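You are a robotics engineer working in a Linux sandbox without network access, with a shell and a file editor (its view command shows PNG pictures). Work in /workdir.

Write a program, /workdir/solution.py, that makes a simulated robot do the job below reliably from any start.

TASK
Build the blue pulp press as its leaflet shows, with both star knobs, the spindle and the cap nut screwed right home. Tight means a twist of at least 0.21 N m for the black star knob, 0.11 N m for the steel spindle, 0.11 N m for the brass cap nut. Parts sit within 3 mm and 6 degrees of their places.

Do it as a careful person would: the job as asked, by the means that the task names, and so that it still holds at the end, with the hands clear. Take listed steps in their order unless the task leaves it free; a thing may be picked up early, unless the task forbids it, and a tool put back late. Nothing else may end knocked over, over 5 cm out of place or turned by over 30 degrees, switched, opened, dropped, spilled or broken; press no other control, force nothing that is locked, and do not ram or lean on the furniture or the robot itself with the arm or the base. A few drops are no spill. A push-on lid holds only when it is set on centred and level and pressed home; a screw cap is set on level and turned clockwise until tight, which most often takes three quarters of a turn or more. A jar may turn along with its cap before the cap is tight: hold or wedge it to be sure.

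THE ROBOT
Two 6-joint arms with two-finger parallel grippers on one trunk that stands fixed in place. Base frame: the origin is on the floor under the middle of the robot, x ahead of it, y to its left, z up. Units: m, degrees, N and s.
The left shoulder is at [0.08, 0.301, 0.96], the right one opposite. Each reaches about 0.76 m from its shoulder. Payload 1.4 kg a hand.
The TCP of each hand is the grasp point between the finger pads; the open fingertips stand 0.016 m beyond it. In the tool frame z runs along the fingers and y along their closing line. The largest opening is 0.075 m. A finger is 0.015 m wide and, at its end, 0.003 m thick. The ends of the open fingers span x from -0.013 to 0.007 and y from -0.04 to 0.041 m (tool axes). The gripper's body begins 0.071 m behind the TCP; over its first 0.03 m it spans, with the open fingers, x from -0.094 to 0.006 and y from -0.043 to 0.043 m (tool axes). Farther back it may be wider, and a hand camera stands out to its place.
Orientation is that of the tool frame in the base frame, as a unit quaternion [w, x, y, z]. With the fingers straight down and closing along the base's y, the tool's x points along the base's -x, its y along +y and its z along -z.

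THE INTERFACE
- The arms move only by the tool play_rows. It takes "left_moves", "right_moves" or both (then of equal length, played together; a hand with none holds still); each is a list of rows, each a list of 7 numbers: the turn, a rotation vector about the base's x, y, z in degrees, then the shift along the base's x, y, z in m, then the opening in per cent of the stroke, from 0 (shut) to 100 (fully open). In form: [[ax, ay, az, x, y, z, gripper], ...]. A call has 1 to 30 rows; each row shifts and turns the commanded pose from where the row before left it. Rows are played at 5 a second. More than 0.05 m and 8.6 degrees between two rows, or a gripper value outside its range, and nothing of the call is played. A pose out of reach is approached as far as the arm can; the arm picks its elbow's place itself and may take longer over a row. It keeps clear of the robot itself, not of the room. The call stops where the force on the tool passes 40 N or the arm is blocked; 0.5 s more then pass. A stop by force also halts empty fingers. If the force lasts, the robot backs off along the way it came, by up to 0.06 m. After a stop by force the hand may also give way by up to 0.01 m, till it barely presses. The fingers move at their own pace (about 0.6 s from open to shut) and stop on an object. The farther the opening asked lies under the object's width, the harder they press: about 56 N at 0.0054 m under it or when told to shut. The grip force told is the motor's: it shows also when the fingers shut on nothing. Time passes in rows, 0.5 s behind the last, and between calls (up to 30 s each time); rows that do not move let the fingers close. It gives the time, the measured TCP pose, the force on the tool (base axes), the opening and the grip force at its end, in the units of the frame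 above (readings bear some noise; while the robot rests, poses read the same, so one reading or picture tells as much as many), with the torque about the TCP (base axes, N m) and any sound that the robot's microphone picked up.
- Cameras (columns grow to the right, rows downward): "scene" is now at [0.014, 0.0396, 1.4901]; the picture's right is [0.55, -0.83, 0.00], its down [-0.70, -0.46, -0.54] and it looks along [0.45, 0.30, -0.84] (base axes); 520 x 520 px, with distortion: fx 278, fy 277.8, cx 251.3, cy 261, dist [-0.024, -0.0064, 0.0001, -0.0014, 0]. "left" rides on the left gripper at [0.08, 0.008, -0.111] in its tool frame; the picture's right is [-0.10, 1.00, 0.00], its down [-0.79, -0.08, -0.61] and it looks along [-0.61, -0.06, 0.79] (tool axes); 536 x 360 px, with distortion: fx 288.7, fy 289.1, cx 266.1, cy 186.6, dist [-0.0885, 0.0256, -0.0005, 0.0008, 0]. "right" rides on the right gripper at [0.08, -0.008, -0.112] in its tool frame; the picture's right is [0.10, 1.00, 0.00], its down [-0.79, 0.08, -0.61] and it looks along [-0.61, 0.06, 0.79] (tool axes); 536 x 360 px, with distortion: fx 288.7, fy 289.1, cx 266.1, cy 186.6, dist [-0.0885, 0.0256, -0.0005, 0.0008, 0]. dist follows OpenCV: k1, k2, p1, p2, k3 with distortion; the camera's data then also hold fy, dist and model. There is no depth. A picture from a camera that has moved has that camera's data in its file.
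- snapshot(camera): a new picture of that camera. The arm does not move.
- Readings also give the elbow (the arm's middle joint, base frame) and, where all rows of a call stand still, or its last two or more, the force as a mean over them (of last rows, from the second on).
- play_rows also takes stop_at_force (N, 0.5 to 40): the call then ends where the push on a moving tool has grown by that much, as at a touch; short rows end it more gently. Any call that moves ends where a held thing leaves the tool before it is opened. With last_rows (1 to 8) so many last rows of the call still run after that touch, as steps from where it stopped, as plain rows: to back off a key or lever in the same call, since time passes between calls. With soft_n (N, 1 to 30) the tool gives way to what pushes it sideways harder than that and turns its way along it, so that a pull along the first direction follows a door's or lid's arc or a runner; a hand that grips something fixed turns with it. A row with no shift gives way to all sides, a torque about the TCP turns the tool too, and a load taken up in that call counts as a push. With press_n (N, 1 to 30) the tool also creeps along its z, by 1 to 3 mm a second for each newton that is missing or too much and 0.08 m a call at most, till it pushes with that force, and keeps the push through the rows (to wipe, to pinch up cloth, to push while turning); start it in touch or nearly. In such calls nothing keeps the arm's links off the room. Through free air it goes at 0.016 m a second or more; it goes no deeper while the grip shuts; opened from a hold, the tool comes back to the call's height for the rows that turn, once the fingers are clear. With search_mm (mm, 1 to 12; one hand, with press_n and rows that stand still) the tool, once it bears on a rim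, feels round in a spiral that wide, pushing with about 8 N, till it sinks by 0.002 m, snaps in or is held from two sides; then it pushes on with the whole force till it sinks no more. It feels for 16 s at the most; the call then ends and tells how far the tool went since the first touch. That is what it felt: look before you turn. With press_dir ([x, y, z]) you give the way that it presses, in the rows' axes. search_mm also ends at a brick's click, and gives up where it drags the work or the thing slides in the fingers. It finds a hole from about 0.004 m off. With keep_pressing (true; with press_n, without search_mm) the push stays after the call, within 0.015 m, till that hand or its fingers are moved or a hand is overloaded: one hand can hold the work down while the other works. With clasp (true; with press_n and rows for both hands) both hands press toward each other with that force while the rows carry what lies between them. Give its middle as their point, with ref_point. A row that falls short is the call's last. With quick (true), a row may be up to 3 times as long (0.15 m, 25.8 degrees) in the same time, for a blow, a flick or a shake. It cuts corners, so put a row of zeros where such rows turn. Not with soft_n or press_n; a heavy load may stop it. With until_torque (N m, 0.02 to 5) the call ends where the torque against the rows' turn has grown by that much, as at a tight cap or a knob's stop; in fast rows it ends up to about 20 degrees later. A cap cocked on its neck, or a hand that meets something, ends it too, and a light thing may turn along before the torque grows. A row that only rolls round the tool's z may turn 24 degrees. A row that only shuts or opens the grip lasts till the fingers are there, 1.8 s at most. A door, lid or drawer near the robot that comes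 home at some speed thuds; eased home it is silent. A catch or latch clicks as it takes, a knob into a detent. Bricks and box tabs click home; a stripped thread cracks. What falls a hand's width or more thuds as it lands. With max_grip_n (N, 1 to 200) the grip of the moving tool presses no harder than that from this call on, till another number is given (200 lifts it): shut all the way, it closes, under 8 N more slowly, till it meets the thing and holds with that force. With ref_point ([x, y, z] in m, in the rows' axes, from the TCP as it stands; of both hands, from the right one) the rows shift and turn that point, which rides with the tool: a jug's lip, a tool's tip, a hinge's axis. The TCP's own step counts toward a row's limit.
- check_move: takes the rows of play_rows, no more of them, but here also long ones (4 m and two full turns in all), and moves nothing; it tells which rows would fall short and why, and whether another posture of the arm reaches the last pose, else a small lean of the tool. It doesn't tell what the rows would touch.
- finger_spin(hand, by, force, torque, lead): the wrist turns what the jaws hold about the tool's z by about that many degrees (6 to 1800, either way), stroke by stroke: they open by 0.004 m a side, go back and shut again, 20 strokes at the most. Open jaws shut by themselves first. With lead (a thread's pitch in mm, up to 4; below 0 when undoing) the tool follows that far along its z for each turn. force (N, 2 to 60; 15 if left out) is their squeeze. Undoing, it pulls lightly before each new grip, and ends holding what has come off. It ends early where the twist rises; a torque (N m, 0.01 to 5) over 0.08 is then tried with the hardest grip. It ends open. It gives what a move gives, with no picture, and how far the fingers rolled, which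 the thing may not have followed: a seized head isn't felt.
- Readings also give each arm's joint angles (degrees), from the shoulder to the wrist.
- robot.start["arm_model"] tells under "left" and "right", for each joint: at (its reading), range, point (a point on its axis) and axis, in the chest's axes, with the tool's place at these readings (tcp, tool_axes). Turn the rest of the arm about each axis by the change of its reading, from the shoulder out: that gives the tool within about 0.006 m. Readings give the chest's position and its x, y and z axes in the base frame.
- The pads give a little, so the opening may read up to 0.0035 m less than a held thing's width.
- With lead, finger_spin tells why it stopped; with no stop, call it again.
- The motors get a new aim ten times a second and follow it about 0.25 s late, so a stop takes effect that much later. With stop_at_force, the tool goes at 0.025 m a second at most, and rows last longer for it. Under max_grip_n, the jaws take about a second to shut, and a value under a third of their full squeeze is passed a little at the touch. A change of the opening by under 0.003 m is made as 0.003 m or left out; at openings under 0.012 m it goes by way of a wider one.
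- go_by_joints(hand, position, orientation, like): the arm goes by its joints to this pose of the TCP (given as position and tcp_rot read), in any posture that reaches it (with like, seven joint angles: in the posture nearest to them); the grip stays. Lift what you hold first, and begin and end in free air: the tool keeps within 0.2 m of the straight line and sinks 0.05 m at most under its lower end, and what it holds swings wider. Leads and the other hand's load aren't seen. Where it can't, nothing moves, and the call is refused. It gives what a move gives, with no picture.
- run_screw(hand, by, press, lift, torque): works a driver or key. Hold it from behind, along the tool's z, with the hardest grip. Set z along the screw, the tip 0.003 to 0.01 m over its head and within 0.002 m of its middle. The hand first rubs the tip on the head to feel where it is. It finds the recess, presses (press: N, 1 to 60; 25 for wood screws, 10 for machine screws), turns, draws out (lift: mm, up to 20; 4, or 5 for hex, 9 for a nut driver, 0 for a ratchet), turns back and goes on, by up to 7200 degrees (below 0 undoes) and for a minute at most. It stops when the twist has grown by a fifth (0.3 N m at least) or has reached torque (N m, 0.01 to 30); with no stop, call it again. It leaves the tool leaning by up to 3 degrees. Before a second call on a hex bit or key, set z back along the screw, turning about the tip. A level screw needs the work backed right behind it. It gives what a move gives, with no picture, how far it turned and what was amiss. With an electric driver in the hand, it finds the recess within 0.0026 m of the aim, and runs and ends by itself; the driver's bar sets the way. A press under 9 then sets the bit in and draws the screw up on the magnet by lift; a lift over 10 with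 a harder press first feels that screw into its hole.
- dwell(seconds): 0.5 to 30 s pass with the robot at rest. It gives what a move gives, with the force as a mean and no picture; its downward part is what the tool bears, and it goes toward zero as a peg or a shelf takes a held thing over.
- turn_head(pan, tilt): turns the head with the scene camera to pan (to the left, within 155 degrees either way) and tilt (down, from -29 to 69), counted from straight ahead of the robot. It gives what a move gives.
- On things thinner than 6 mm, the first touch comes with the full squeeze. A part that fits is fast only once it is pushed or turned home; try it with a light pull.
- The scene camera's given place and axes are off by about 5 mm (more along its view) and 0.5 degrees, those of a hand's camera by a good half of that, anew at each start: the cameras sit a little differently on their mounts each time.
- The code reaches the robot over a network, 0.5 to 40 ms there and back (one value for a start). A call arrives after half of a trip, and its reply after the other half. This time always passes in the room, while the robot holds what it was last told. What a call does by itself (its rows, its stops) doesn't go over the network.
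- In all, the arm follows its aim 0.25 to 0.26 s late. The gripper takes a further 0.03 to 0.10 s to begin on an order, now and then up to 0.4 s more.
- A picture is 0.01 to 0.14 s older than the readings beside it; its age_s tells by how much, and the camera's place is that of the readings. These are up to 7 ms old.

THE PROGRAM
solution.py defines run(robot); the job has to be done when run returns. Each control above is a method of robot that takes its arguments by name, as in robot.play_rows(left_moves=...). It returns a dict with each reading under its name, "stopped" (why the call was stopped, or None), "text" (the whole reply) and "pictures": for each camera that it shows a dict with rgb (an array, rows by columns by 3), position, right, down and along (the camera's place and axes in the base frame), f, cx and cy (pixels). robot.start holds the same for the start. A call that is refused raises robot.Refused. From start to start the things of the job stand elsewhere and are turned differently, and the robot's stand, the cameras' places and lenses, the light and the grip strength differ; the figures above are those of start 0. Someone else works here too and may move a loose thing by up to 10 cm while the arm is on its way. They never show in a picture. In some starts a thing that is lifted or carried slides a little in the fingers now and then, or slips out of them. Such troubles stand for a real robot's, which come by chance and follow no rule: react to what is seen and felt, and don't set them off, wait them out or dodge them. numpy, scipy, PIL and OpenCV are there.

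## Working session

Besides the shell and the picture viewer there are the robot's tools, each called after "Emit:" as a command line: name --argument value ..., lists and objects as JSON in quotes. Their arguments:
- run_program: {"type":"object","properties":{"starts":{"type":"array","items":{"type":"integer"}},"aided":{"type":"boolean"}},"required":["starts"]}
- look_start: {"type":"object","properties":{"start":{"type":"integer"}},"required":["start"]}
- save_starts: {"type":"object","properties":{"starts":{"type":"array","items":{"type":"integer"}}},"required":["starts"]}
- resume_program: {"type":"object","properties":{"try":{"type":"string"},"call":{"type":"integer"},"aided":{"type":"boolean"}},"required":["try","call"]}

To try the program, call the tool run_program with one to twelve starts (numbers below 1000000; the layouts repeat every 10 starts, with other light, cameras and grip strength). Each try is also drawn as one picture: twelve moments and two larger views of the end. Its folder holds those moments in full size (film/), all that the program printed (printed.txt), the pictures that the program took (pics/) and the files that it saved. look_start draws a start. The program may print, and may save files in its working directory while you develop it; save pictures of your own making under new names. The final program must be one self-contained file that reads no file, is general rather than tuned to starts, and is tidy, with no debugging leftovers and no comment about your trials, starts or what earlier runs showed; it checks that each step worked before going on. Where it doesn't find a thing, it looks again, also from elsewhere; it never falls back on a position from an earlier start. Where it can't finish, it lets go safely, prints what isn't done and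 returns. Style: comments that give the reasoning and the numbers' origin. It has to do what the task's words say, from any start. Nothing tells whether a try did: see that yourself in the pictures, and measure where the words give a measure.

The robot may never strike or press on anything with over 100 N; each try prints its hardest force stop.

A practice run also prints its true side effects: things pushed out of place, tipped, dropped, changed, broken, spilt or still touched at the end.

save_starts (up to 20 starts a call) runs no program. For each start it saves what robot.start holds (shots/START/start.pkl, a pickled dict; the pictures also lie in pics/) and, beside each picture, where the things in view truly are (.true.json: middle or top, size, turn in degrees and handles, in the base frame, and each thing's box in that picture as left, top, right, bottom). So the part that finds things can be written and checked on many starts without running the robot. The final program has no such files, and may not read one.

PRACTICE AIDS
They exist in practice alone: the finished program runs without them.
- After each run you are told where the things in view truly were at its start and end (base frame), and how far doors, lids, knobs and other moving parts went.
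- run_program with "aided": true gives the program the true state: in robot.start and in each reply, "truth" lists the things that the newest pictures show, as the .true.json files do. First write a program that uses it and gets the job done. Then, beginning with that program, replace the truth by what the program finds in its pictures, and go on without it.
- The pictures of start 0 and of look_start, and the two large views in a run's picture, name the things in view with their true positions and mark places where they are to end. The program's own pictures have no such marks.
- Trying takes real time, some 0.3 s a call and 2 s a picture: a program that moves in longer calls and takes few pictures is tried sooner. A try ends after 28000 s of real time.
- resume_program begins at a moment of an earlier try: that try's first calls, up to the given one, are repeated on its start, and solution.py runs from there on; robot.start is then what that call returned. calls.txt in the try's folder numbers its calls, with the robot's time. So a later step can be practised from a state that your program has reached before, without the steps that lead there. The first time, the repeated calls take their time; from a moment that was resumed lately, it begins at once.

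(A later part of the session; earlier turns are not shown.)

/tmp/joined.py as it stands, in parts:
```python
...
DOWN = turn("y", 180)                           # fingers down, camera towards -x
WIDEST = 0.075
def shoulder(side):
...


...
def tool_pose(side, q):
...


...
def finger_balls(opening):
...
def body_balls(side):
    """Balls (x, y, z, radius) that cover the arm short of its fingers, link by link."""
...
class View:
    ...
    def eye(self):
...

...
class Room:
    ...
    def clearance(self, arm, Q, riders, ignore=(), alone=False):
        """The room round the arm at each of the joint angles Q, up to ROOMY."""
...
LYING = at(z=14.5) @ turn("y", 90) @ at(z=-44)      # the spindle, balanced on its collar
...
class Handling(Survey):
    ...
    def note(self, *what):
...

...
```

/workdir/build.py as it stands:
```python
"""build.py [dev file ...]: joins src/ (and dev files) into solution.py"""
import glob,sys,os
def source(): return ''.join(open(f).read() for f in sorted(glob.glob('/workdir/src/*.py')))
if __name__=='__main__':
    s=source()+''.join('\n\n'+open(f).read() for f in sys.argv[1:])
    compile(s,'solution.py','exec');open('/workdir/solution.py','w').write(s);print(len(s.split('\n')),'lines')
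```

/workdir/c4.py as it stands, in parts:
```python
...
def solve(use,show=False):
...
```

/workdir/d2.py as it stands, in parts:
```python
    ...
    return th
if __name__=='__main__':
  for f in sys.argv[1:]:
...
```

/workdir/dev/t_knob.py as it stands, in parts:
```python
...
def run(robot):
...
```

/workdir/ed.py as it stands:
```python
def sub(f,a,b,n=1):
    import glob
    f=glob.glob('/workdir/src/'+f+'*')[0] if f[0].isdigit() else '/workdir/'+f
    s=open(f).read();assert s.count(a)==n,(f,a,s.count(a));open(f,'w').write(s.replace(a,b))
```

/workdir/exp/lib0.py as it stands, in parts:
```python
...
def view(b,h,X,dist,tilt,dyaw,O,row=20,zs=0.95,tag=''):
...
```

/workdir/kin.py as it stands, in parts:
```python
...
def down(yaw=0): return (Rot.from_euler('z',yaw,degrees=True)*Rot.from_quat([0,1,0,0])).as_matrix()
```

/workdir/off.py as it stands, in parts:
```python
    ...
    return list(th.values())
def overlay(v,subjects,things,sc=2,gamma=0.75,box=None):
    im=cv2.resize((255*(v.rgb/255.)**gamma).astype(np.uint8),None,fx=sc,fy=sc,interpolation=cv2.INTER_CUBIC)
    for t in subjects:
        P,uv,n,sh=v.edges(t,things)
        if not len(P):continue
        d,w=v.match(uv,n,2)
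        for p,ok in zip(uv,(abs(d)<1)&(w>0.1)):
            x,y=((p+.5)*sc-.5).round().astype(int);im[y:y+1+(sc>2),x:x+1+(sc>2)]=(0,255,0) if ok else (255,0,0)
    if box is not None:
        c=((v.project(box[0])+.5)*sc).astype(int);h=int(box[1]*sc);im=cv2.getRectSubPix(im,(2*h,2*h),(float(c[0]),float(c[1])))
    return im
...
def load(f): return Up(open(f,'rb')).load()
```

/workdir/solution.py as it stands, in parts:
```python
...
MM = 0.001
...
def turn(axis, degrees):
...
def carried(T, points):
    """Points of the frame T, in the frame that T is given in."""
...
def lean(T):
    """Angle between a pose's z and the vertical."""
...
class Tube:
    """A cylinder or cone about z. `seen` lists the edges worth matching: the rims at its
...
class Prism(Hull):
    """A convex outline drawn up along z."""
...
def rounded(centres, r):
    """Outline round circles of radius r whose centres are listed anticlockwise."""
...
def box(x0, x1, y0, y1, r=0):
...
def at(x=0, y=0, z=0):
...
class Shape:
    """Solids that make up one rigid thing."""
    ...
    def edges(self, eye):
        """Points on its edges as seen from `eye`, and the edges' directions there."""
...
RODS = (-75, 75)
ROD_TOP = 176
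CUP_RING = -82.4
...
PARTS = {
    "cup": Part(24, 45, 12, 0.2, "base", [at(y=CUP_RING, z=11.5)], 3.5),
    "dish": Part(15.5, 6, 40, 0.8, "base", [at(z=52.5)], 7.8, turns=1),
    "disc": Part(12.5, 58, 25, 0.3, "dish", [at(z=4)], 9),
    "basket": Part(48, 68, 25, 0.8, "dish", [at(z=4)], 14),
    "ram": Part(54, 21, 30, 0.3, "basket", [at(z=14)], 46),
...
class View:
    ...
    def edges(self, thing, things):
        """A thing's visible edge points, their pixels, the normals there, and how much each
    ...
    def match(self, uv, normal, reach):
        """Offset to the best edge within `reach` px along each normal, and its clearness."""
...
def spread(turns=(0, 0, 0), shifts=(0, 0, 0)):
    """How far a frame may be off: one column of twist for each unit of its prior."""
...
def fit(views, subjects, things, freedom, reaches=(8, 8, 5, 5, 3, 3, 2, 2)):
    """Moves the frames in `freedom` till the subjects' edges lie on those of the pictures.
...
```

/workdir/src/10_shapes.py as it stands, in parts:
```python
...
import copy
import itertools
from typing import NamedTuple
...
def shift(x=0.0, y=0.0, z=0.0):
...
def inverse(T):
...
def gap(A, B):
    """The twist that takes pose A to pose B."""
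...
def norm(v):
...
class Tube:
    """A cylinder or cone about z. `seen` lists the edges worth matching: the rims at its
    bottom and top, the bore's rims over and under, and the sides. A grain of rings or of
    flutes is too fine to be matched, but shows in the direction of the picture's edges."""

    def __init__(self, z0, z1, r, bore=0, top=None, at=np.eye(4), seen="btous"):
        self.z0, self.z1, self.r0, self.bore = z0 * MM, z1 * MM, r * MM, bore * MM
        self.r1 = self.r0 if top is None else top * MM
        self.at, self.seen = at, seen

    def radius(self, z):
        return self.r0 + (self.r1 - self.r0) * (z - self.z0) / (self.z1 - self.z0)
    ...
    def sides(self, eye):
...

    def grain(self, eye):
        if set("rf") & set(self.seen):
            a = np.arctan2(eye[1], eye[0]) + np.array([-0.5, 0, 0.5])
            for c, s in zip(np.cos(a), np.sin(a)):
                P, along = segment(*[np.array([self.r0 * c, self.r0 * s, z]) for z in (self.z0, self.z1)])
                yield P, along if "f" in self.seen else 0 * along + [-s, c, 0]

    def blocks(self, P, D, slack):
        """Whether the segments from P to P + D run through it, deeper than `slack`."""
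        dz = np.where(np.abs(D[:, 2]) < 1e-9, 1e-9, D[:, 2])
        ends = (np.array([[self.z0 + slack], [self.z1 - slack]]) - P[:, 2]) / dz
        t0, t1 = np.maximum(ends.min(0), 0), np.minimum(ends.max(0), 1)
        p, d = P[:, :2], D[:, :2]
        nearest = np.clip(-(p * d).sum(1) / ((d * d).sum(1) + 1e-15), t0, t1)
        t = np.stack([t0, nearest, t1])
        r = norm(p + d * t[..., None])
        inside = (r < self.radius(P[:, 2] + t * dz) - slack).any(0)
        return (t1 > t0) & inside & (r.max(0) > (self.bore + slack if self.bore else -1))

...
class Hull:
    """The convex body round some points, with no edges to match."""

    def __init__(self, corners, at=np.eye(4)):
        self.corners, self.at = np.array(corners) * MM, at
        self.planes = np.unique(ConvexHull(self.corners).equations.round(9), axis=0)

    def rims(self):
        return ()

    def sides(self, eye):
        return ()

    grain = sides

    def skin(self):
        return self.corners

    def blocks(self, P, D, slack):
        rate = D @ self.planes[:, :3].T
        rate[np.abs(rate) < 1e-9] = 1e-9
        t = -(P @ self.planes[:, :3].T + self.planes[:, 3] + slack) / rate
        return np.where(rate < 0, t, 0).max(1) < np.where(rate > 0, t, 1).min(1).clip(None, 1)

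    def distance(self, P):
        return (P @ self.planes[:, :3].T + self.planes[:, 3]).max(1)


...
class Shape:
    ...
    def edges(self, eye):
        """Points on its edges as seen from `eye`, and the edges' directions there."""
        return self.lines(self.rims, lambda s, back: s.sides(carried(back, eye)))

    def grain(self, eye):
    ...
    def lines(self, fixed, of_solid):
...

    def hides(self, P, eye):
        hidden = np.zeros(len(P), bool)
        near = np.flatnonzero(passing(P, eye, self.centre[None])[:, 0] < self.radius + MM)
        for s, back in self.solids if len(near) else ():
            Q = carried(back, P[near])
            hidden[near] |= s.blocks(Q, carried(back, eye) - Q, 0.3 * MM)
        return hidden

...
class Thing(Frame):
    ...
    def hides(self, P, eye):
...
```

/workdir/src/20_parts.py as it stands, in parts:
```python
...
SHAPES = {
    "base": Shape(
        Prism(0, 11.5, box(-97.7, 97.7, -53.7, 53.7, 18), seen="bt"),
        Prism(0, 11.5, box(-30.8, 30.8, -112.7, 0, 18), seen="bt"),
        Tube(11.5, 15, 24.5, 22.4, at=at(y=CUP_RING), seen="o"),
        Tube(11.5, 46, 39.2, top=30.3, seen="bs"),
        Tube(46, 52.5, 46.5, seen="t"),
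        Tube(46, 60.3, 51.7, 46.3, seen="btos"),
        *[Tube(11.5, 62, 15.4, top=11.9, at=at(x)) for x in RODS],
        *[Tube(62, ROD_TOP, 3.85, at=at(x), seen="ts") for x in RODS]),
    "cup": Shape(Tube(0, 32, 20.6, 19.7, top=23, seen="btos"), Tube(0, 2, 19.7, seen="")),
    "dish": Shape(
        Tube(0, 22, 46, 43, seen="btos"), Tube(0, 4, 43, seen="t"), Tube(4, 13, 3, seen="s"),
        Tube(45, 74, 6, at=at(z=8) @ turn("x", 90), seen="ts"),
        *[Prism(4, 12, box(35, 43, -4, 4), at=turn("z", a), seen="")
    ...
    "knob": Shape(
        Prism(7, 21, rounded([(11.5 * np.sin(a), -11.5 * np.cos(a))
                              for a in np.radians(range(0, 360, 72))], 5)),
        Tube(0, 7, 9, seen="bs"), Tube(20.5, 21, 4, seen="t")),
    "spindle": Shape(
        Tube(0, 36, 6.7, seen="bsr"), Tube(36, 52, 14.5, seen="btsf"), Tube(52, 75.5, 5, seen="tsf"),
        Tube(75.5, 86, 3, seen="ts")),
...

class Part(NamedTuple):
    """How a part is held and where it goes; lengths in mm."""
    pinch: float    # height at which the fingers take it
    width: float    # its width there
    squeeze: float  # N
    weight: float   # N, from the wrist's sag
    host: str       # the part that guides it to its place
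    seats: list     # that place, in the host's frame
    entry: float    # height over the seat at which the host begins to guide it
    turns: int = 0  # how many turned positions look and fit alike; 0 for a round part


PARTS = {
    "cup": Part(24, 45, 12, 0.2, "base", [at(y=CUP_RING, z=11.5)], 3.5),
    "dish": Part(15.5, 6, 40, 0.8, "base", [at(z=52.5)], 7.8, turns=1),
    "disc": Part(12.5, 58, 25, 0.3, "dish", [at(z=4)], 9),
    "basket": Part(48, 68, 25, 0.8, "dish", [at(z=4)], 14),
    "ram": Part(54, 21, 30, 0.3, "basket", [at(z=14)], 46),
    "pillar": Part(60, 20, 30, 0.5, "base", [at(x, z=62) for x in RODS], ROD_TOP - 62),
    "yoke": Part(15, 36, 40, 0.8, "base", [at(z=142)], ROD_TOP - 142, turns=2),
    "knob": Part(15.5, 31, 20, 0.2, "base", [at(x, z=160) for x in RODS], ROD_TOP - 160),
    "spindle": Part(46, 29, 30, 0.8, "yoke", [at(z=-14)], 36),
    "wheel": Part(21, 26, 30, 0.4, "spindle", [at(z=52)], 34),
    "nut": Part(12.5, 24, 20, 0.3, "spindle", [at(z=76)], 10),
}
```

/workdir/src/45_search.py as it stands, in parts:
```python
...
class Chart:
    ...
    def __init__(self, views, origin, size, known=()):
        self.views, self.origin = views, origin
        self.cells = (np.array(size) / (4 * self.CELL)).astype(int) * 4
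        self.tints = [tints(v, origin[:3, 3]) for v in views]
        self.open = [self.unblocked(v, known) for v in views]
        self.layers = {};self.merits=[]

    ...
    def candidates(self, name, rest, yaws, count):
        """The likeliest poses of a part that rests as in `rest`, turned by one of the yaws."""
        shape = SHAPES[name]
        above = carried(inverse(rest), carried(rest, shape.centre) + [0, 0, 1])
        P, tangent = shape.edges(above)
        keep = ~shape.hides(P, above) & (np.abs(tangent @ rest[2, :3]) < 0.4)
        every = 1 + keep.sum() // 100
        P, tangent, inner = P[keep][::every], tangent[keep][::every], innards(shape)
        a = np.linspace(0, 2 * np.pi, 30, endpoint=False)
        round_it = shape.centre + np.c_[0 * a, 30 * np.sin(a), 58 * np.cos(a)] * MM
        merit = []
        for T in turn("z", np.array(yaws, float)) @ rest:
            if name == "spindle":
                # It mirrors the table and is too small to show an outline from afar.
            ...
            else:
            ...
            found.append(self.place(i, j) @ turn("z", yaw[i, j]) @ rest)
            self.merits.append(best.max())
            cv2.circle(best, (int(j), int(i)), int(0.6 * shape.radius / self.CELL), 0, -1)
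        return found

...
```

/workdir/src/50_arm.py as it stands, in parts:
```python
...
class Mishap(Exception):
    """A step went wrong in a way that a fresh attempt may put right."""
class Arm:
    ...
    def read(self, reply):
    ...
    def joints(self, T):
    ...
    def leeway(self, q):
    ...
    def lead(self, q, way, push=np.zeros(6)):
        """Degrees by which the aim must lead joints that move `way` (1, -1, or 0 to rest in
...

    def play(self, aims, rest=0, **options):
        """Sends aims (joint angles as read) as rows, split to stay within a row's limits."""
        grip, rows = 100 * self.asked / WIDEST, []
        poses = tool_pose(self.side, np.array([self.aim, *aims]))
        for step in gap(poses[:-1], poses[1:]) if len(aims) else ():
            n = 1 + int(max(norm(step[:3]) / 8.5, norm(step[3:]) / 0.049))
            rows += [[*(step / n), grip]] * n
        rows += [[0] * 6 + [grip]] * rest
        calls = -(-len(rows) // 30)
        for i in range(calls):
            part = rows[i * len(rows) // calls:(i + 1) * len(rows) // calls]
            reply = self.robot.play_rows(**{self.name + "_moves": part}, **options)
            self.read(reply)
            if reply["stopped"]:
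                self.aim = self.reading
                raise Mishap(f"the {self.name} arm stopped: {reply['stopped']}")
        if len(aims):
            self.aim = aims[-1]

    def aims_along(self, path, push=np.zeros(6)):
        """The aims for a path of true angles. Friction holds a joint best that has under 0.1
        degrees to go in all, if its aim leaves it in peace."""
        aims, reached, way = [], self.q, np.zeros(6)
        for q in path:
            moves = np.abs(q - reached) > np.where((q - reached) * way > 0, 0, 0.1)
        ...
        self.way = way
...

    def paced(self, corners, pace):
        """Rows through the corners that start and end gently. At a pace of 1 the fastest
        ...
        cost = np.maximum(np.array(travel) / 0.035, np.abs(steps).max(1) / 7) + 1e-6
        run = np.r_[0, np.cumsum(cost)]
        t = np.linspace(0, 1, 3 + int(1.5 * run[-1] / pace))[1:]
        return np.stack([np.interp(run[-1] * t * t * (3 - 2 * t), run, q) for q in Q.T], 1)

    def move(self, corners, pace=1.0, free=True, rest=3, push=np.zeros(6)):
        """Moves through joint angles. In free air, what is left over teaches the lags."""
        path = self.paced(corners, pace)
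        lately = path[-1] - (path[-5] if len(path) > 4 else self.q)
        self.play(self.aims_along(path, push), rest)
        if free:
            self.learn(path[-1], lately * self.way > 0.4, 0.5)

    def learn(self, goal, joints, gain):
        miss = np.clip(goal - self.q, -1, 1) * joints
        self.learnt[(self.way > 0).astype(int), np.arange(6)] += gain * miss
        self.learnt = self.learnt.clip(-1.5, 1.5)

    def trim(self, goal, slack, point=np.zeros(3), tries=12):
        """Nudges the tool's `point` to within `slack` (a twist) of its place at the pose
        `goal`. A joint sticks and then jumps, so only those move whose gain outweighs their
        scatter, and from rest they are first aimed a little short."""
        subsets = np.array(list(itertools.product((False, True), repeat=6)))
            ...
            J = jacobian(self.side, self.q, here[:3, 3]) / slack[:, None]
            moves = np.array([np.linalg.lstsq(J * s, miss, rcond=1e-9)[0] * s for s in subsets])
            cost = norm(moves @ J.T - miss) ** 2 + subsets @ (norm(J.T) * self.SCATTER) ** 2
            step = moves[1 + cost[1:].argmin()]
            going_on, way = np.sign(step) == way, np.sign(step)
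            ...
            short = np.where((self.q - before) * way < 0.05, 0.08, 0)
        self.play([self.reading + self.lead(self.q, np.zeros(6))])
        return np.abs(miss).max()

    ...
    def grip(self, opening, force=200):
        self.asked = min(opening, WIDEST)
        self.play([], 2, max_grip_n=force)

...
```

View /workdir/pics/a.png

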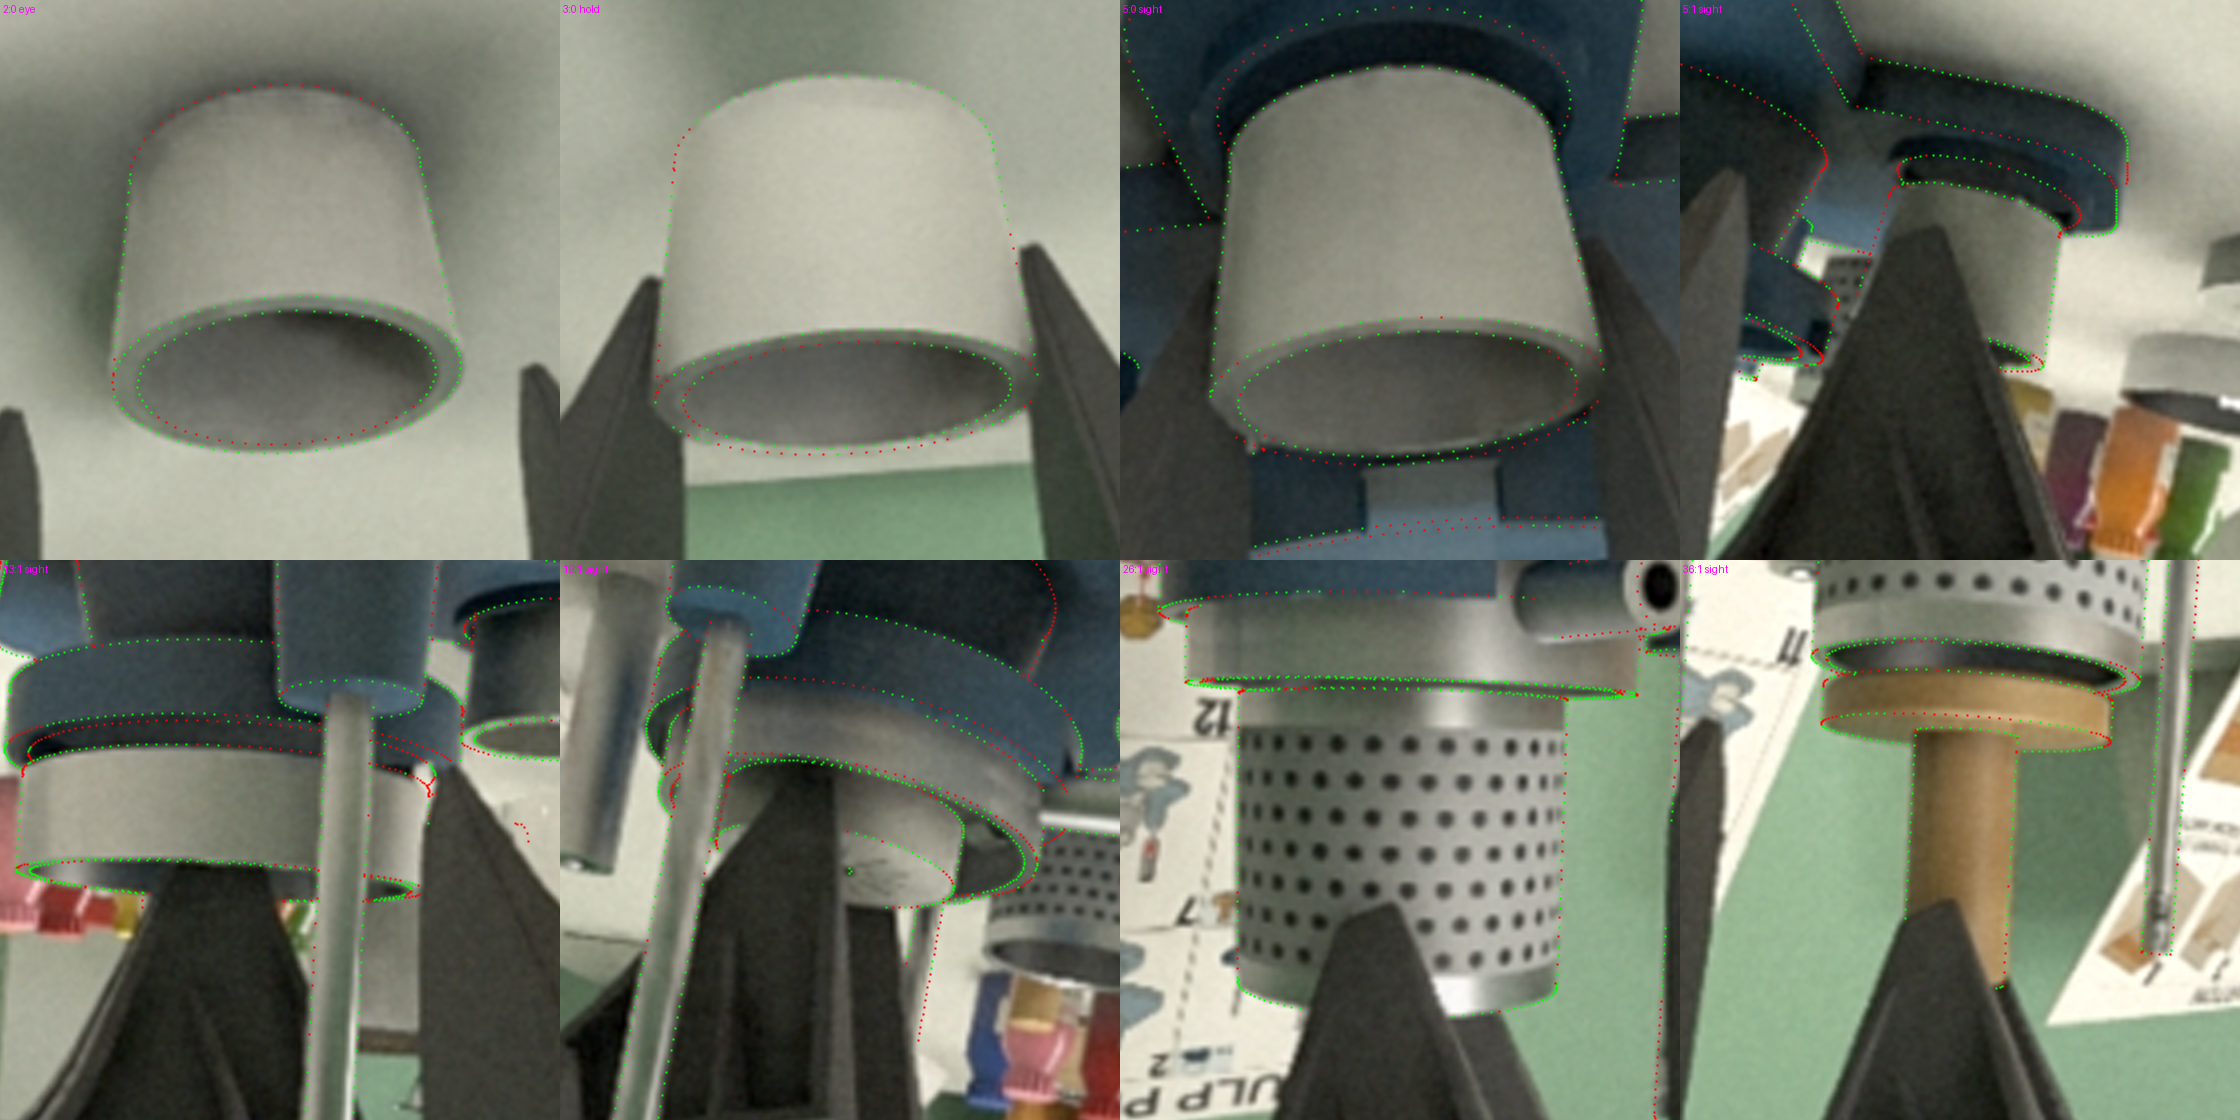

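```bash
cd /workdir && cat > sh.py <<'E'
"""shape refinement: linearised joint fit of shape params and poses over noted views"""
from off import *
import solution as S
def refine(make,p0,notes,rounds=3,steps=None):
    p=np.array(p0,float);NN=[load(f) for f in notes]
    def setshape(p):
        sh=make(*p)
        for N in NN:
            for t in N['things']:
                if t.name in sh:t.shape=sh[t.name]
        return sh
    def score(p,refit):
        sh=setshape(p);tot=0;n=0
        for N in NN:
            fr={v.camera.parent:spread(.3,2) for v in N['views']};t=N['subjects'][-1]
            fr[t]=spread(2,2) if t.parent is not None else spread((0,0,3),(2,2,.3))
            saved={f:f.local.copy() for f in fr}
            fit(N['views'],N['subjects'],N['things'],fr,(4,3,2,2) if refit else (2,2))
            for v in N['views']:
                for t in N['subjects']:
                    if t.name not in sh:continue
                    P,uv,nn,s=v.edges(t,N['things'])
                    if len(P):d,w=v.match(uv,nn,2);tot+=s@(np.minimum(3*w,1)*np.exp(-(d/.7)**2));n+=s.sum()
            if not refit:
                for f in fr:f.local=saved[f]
        return tot/n
    for r in range(rounds):
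        score(p,1);best=score(p,0);h=[.6,.4,.2,.2][r]
        for i in range(len(p)):
            for sg in(1,-1):
                moved=False
                while True:
                    q=p.copy();q[i]+=sg*h;v=score(q,0)
                    if v>best:best,p,moved=v,q,True
                    else:break
                if moved:break
        print(p,round(best,3),flush=True)
    score(p,1)
    for N in NN:
        t=N['subjects'][-1];print(t.name,lean(t.T).round(1),[u['tilt'] for u in N['truth'] if u['name'].endswith(t.name)],carried(t.local,[0,0,PARTS[t.name].pinch*MM])*1e3)
F=lambda d,ids:['runs/%s/my/%03d.pkl'%(d,i) for i in ids]
if __name__=='__main__':
  if sys.argv[1]=='cup':
    refine(lambda z,r,b,t,h:dict(cup=Shape(Tube(z,h,r,b,top=t),Tube(0,2,19,seen=''))),[1,20.6,19.7,23,32],F('016_start17',[1,2,3,4,5,7]))
    refine(lambda z,r,h,b:dict(knob=Shape(Prism(z,h,rounded([(b*np.sin(a),-b*np.cos(a)) for a in np.radians(range(0,360,72))],16.5-b)),Tube(0,z,r,seen='bs'),Tube(h-.5,h,4,seen='t'))),[7,9,21,11.5],F('017_start17',[2,3,4,7])+F('018_start17',[2,3,5,6]))
  else:
    def base(rz,rb,tb,tz,tr,rod):return dict(base=Shape(Prism(0, 11.5, box(-97.7, 97.7, -53.7, 53.7, 18), seen="bt"),
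        Prism(0, 11.5, box(-30.8, 30.8, -112.7, 0, 18), seen="bt"),Tube(11.5, rz, rb+2.1, rb, at=at(y=CUP_RING), seen="o"),Tube(11.5, 46, 39.2, top=30.3, seen="bs"),Tube(46, 52.5, 46.5, seen=""),Tube(46, tz, tr, tb, seen="btos"),
        *[Tube(11.5, 62, 15.4, top=11.9, at=at(x)) for x in RODS],*[Tube(62, ROD_TOP, rod, at=at(x), seen="ts") for x in RODS]))
    refine(base,[15,22.4,46.3,60.3,51.7,3.85],F('016_start17',[4,5,12,13]))
    refine(lambda r,b,h,sr,sz,sl:dict(dish=Shape(Tube(0,h,r,b,seen="btos"),Tube(0,4,43,seen="t"),Tube(4,13,3,seen="s"),Tube(45,sl,sr,at=at(z=sz)@turn("x",90),seen="ts"))),[46,43,22,6,8,74],F('016_start17',[9,10,11,12,13]))
E
(timeout 550 python3 sh.py cup > /tmp/a & timeout 550 python3 sh.py base > /tmp/b; wait); cat /tmp/a /tmp/b
```

```text
[ 1.  20.  19.7 23.  32.6] 0.689
[ 1.4 20.  20.1 23.  32.6] 0.712
[ 1.4 20.  19.9 23.  32.6] 0.725
cup 0.0 [0] [662.17 262.79 758.71]
cup 0.0 [0] [662.13 262.73 758.75]
cup 1.0 [0] [2.79 0.17 5.54]
cup 1.7 [2] [ 3.65 -0.03  3.74]
cup 0.6 [1] [ 3.61 -0.03  3.79]
cup 1.3 [1] [ 3.63 -0.03  3.73]
[ 7.   9.  21.  10.9] 0.56
[ 7.   9.  21.  10.5] 0.564
[ 7.   9.  21.  10.7] 0.565
knob 0.0 [0, 0] [ 495.78 -281.39  750.24]
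knob 1.5 [0, 1] [ 0.99 -0.24  8.02]
knob 1.2 [0, 2] [ 0.42 -0.15  8.84]
knob 0.3 [0, 1] [ 0.72 -0.21  8.21]
knob 0.0 [0, 0] [ 495.2  -278.67  750.23]
knob 2.4 [0, 1] [ 0.14 -0.35  8.45]
knob 1.3 [2] [ 0.72 -0.07  7.57]
knob 2.4 [1] [ 0.88 -0.11  7.41]
[16.8  22.4  48.1  60.9  51.7   3.85] 0.564
[16.8  22.4  48.1  60.9  51.7   3.85] 0.565
[16.8  22.4  48.3  60.9  51.7   4.05] 0.573
cup 2.1 [2] [ 2.2  -0.12  4.53]
cup 2.6 [1] [ 2.13 -0.05  3.52]
dish 0.1 [0] [-0.59  0.24  7.68]
dish 1.0 [1] [-0.55  0.24  7.43]
[46.  43.  21.4  5.4  8.  74.6] 0.633
[46.  43.  21.4  5.   7.6 74.2] 0.634
[46.  42.8 21.4  4.8  7.2 74.4] 0.682
dish 0.0 [0] [354.63 235.3  750.26]
dish 0.0 [0] [354.75 235.44 750.26]
dish 0.3 [0] [-0.68  0.25  7.08]
dish 0.4 [0] [-0.55  0.25  6.9 ]
dish 0.7 [1] [-0.53  0.27  6.82]
```

```bash
cd /workdir && mkdir -p old/v2 && cp src/*.py old/v2/ && cat > e.py <<'E'
from ed import sub
# ---- shapes
sub('20',"Tube(11.5, 15, 24.5, 22.4,","Tube(11.5, 16.8, 24.5, 22.4,")
sub('20','''        Tube(46, 52.5, 46.5, seen="t"),
        Tube(46, 60.3, 51.7, 46.3, seen="btos"),''','''        Tube(46, 52.5, 48.4, seen=""),
        Tube(46, 61, 51.7, 48.2, seen="btos"),''')
sub('20',"ROD_TOP, 3.85,","ROD_TOP, 4,")
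sub('20','Tube(0, 32, 20.6, 19.7, top=23, seen="btos"), Tube(0, 2, 19.7, seen="")','Tube(1.4, 32.4, 20, 19.9, top=23, seen="btos"), Tube(0, 2, 19, seen="")')
sub('20','Tube(0, 22, 46, 43, seen="btos")','Tube(0, 21.6, 46, 43, seen="btos")')
sub('20','Tube(45, 74, 6, at=at(z=8)','Tube(45, 74.4, 5, at=at(z=7.3)')
sub('20','''(11.5 * np.sin(a), -11.5 * np.cos(a))
                              for a in np.radians(range(0, 360, 72))], 5)),''','''(10.8 * np.sin(a), -10.8 * np.cos(a))
                              for a in np.radians(range(0, 360, 72))], 5.7)),''')
sub('20','''Tube(0, 36, 6.7, seen="bsr"), Tube(36, 52, 14.5, seen="btsf"), Tube(52, 75.5, 5, seen="tsf"),''','''Tube(0, 36, 6.7, seen="bs"), Tube(36, 52, 14.5, seen="bts"), Tube(52, 75.5, 5, seen="ts"),''')
s=open('/workdir/src/20_parts.py').read()
s=s[:s.index('class Part(')]+'''class Part(NamedTuple):
    """How a part is held and where it goes; lengths in mm."""
    pinch: float        # height at which the fingers take it
    width: float        # its width there
    squeeze: float      # N
    weight: float       # N, from its size and material
    host: str           # the part that guides it to its place
    seats: list         # that place, in the host's frame
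    entry: float        # height over the seat at which the host begins to guide it
    play: float         # how far off centre it still goes in
    turns: int = 0      # how many turned positions look and fit alike; 0 for a round part
    thread: float = 0   # height over the seat at which it stops sliding and must be turned
    pitch: float = 0
    tight: float = 0    # N m, as the task asks


# In the order of the leaflet.
PARTS = {
    "cup": Part(24, 45, 12, 0.2, "base", [at(y=CUP_RING, z=11.5)], 5.3, 2),
    "dish": Part(16, 6, 40, 0.8, "base", [at(z=52.5)], 8.5, 2, turns=1),
    "disc": Part(12.5, 58, 25, 0.3, "dish", [at(z=4)], 9, 1),
    "basket": Part(48, 68, 25, 0.8, "dish", [at(z=4)], 14, 1),
    "ram": Part(54, 21, 30, 0.3, "basket", [at(z=14)], 46, 1),
    "pillar": Part(60, 20, 30, 0.5, "base", [at(x, z=62) for x in RODS], ROD_TOP - 62, 1.3),
    "yoke": Part(15, 36, 40, 0.8, "base", [at(z=142)], ROD_TOP - 142, 0.8, turns=2),
    "knob": Part(15.5, 32, 20, 0.2, "base", [at(x, z=160) for x in RODS], ROD_TOP - 160, 1,
                 thread=7.5, pitch=1.25, tight=0.21),
    "spindle": Part(46, 29, 30, 0.8, "yoke", [at(z=-14)], 36, 1, thread=20, pitch=3, tight=0.11),
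    "wheel": Part(21, 26, 30, 0.4, "spindle", [at(z=52)], 34, 1),
    "nut": Part(14, 24, 20, 0.3, "spindle", [at(z=76)], 10, 1, thread=6, pitch=1, tight=0.11),
}
'''
open('/workdir/src/20_parts.py','w').write(s)
# ---- drop the grain
s=open('/workdir/src/10_shapes.py').read()
a=s.index('    def grain(self, eye):\n        if set');b=s.index('    def blocks(self, P, D, slack):\n        """Whether');s=s[:a]+s[b:]
s=s.replace("    grain = sides\n\n","")
a=s.index('        return self.lines(self.rims, lambda');b=s.index('    def hides(self, P, eye):\n        hidden')
s=s[:a]+'''        found = self.rims + [(carried(s.at, P), tangent @ s.at[:3, :3].T)
                             for s, back in self.solids for P, tangent in s.sides(carried(back, eye))]
        return [np.concatenate(a) for a in zip(*found)]

'''+s[b:]
s=s.replace(''' and the sides. A grain of rings or of
    flutes is too fine to be matched, but shows in the direction of the picture's edges."""''',' and the sides."""')
open('/workdir/src/10_shapes.py','w').write(s)
sub('45',"self.layers = {};self.merits=[]","self.layers = {}")
sub('45',"            self.merits.append(best.max())\n","")
# ---- arm
s=open('/workdir/src/50_arm.py').read()
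a=s.index('    def play(');b=s.index('    def aims_along(')
s=s[:a]+'''    def play(self, aims, rest=0, **options):
        """Sends aims (joint angles as read) as rows, split to stay within a row's limits.
        Tells whether the torque that the options may name has ended them."""
        grip, rows = 100 * self.asked / WIDEST, []
        poses = tool_pose(self.side, np.array([self.aim, *aims]))
        for step in gap(poses[:-1], poses[1:]) if len(aims) else ():
            n = 1 + int(max(norm(step[:3]) / 8.55, norm(step[3:]) / 0.049))
            rows += [[*(step / n), grip]] * n
        rows += [[0] * 6 + [grip]] * rest
        calls = -(-len(rows) // 30)
        for i in range(calls):
            part = rows[i * len(rows) // calls:(i + 1) * len(rows) // calls]
            reply = self.robot.play_rows(**{self.name + "_moves": part}, **options)
            self.read(reply)
            if reply["stopped"]:
                self.aim = self.reading
                if "torque" in reply["stopped"] and "until_torque" in options:
                    return True
                raise Mishap(f"the {self.name} arm {reply['stopped']}")
        if len(aims):
            self.aim = aims[-1]
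        return False

'''+s[b:]
a=s.index('        run = np.r_[0, np.cumsum(cost)]');b=s.index('    def learn(')
s=s[:a]+'''        run = np.r_[0, np.cumsum(cost)]
        rows = np.arange(4 + int(run[-1] / pace)) + 0.5
        done = np.cumsum(np.minimum(np.minimum(rows / 3, rows[::-1] / 4), 1))
        return np.stack([np.interp(run[-1] * done / done[-1], run, q) for q in Q.T], 1)

    def move(self, corners, pace=1.0, free=True, rest=3, push=np.zeros(6), **options):
        """Moves through joint angles. In free air, what is left over teaches the lags."""
        path = self.paced(corners, pace)
        lately = path[-1] - (path[-5] if len(path) > 4 else self.q)
        stopped = self.play(self.aims_along(path, push), rest, **options)
        if free:
            self.learn(path[-1], lately * self.way > 0.4, 0.5)
        return stopped

    def relax(self):
        """Puts the aims in the middle of the joints' friction, where nothing creeps."""
        self.play([self.reading + self.lead(self.q, np.zeros(6))])

'''+s[b:]
open('/workdir/src/50_arm.py','w').write(s)
sub('50','''            moves = np.array([np.linalg.lstsq(J * s, miss, rcond=1e-9)[0] * s for s in subsets])
            cost = norm(moves @ J.T - miss) ** 2 + subsets @ (norm(J.T) * self.SCATTER) ** 2
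''','''            lever, Js = norm(J.T), J * subsets[:, None]
            Jt = np.swapaxes(Js, 1, 2)
            moves = np.linalg.solve(Jt @ Js + np.diag((0.2 * lever) ** 2), Jt @ miss[:, None])[..., 0]
            cost = (norm(moves @ J.T - miss) ** 2
                    + norm(lever * np.hypot(subsets * self.SCATTER, 0.2 * moves)) ** 2)
''')
sub('50','''        self.play([self.reading + self.lead(self.q, np.zeros(6))])
        return np.abs(miss).max()''','''        self.relax()
        return np.abs(miss).max()''')
sub('50','''scatter, and from rest''','''scatter (which grows by a fifth of the step), and from rest''')
sub('50',"self.play([], 2, max_grip_n=force)","self.play([], 1, max_grip_n=force)")
E
python3 e.py
cat > src/75_planning.py <<'E'


# -------------------------------------------------------------------- choosing the grasps
# The press stands too far off for fingers that point straight down. So the hand is tilted
# about its closing line: the pads stay upright, and a part stays as level as it was taken.

PINCH = np.array([0, 0, 8 * MM])    # where the pads hold a part, in the tool's frame
SPINS = np.arange(0.0, 360, 7.5)


class Grasp(NamedTuple):
    unspun: np.ndarray      # the tool's pose in the part's frame
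    width: float

    def tool(self, spin):
        return turn("z", spin) @ self.unspun

    def gape(self, spare):
        return min(self.width + spare, WIDEST)


@functools.cache
def grasps(name):
    """All ways to hold a part, and a table over them and the spins about the part's axis
    of how good they are: 0 where the hand would meet the part short of its pads."""
    part, pinch = PARTS[name], shift(*-PINCH)
    found = [Grasp(at(z=part.pinch) @ turn("y", -tilt) @ DOWN @ pinch, part.width * MM)
             for tilt in range(-180, 180, 5)]
    if name == "spindle":
        # Where it lies across the reach, the fingertips take its collar by the two faces.
        found += [Grasp(at(17, z=44) @ turn("y", -90) @ turn("z", roll) @ turn("z", 0) @ pinch, 16 * MM)
                  for roll in (90, -90)]
    good = np.zeros((len(found), len(SPINS)))
    for row, grasp in zip(good, found):
        balls = np.r_[finger_balls(grasp.width + 4 * MM), body_balls(1)[3]]
        P = carried(grasp.tool(SPINS), balls[:, :3]).reshape(-1, 3)
        row[:] = (SHAPES[name].distance(P).reshape(len(SPINS), -1) > balls[:, 3]).all(1)
    return found, good


class Carry(NamedTuple):
    """One pick and place: the spins are about the part's axis, at its start and its goal."""
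    arm: Arm
    grasp: Grasp
    spin: float
    spin_there: float
    stop: np.ndarray        # a resting place on the way, or None for the part's seat


class Planner(Survey):

    def ease(self, arm, tools, opening, rises, thing):
        """How comfortably an arm reaches tool poses, and those `rises` above them: 0 where
        it can't, and 1 with 15 degrees to each joint's limit and 8 mm round the hand."""
        Q = arm.joints(shift(z=np.array(rises))[:, None] @ tools)
        ease = np.clip((arm.leeway(Q).min(0) - 2) / 13, 0, 1)
        for q in Q:
            if ease.any():
                room = self.clearance(arm, q[ease > 0], finger_balls(opening), [thing], alone=True)
                ease[ease > 0] = np.minimum(ease[ease > 0], np.clip((room - MM) / (7 * MM), 0, 1))
        return ease

    def holds(self, thing, T, rise=0.05, spare=0.018):
        """The ease of a part's grasps at the pose T: a table over arms, grasps and spins."""
        found, good = grasps(thing.name)
        tools = T @ np.array([grasp.tool(SPINS) for grasp in found])
        # A tilt of 25 degrees reaches well and leaves the camera a good view. Pads that lean
        # by over 30 degrees can't get round a lying part.
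        good = good * (1 - (155 - lean(tools)) ** 2 / 8000) * (lean(tools) > 105)
        good *= np.abs(tools[..., 2, 1]) < 0.5
        table = np.zeros((len(self.arms),) + good.shape)
        for ease, arm in zip(table, self.arms):
            for width in {grasp.width for grasp in found}:
                chosen = (good > 0) & np.array([[grasp.width == width] for grasp in found])
                ease[chosen] = good[chosen] * self.ease(
                    arm, tools[chosen], min(width + spare, WIDEST), (0, rise / 2, rise), thing)
        return table

    def resting_places(self, thing):
        """Poses in which a part could be put down for a new grasp: among the places where
        the parts first lay, the free one that is handiest for each arm, and for both."""
        P = self.bench
        room = np.min([t.shape.distance(carried(inverse(t.T), P + [0, 0, 5 * MM]))
                       for t in self.things if t is not thing], 0) - thing.shape.radius
        away = np.array([norm((P - shoulder(arm.side))[:, :2]) for arm in self.arms])
        rest = LYING if thing.name == "spindle" else np.eye(4)
        yaws = np.arange(0.0, 360, 30) if thing.name in ("spindle", "dish", "yoke") else np.zeros(1)
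        places = []
        for distance in (*away, away.max(0)):
            merit = np.minimum(room, 0.07) - 0.5 * np.abs(distance - 0.35) - 9 * (room < 0.012)
            if merit.max() > -1:
                places += list(shift(*P[merit.argmax()]) @ turn("z", yaws) @ rest)
        return places

    def plan(self, thing, seat):
        """The next carry towards a part's seat, or None if no hand gets at the part."""
        part = PARTS[thing.name]
        period = len(SPINS) // part.turns if part.turns else 1

        def kept(table):
            # A part keeps its grasp through a carry, but for the spins that look alike.
            return neighbourly(table).reshape(-1, len(SPINS) // period, period)

        def link(a, b):
            return np.sqrt(a.max(1) * b.max(1))

        start = kept(self.holds(thing, thing.T))
        goal, stop = kept(self.holds(thing, seat, part.entry * MM + 0.03, 0.008)), None
        direct = link(start, goal).max()
        if direct < 0.45 and start.any():
            places = self.resting_places(thing)
            tables = [kept(self.holds(thing, T)) for T in places]
            onward = [link(a, goal).max() for a in tables]
            onward = [max(onward[i], *[0.6 * min(link(a, b).max(), more) for b, more in zip(tables, onward)])
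                      for i, a in enumerate(tables)]
            merit = [0.6 * np.sqrt(link(start, a).max() * more) for a, more in zip(tables, onward)]
            self.note("staging", direct, max(merit, default=0), max(onward, default=0))
            if max(merit, default=0) > direct:
                goal, stop = tables[np.argmax(merit)], places[np.argmax(merit)]
        merit = link(start, goal)
        if not merit.any():
            return None
        row, column = np.unravel_index(merit.argmax(), merit.shape)
        found = grasps(thing.name)[0]
        spins = [SPINS[table[row, :, column].argmax() * period + column] for table in (start, goal)]
        self.note("plan", thing.name, merit.max(), row // len(found), row % len(found) * 5 - 180, spins, stop is None)
        return Carry(self.arms[row // len(found)], found[row % len(found)], *spins, stop)

    def plan_strokes(self, thing, seat):
        """The arm, the grasp and the run of spins that turn a part best. A long stroke saves
        regrips, but its ends must not be awkward."""
        table = self.holds(thing, seat, PARTS[thing.name].thread * MM + 0.03, 0.012)
        worst, best = table, (0,)
        for n in range(1, 19):
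            worst = np.minimum(worst, np.roll(table, n, -1))
            merit = np.minimum(worst, 0.55) * n / (n + 4) + 0.05 * worst
            if merit.max() > best[0]:
                best = (merit.max(), n, *np.unravel_index(merit.argmax(), merit.shape))
        if not best[0]:
            raise Mishap(f"no hand can turn the {thing.name}")
        _, n, side, row, first = best
        self.note("strokes", thing.name, best[0], side, row * 5 - 180, SPINS[first], n * 7.5)
        return self.arms[side], grasps(thing.name)[0][row], SPINS[first] - SPINS[:n + 1]


def neighbourly(ease):
    """Prefers the middle of a range of good spins."""
    return np.where(ease > 0, 0.6 * ease + 0.4 * np.mean(
        [np.roll(ease, k, -1) for k in range(-4, 5)], 0), 0)
E
sed -i 's/^import itertools/import functools\nimport itertools/' src/10_shapes.py; sed -i 's/ @ turn("z", 0) @ pinch/ @ pinch/' src/75_planning.py
```

```text
(no output)
```

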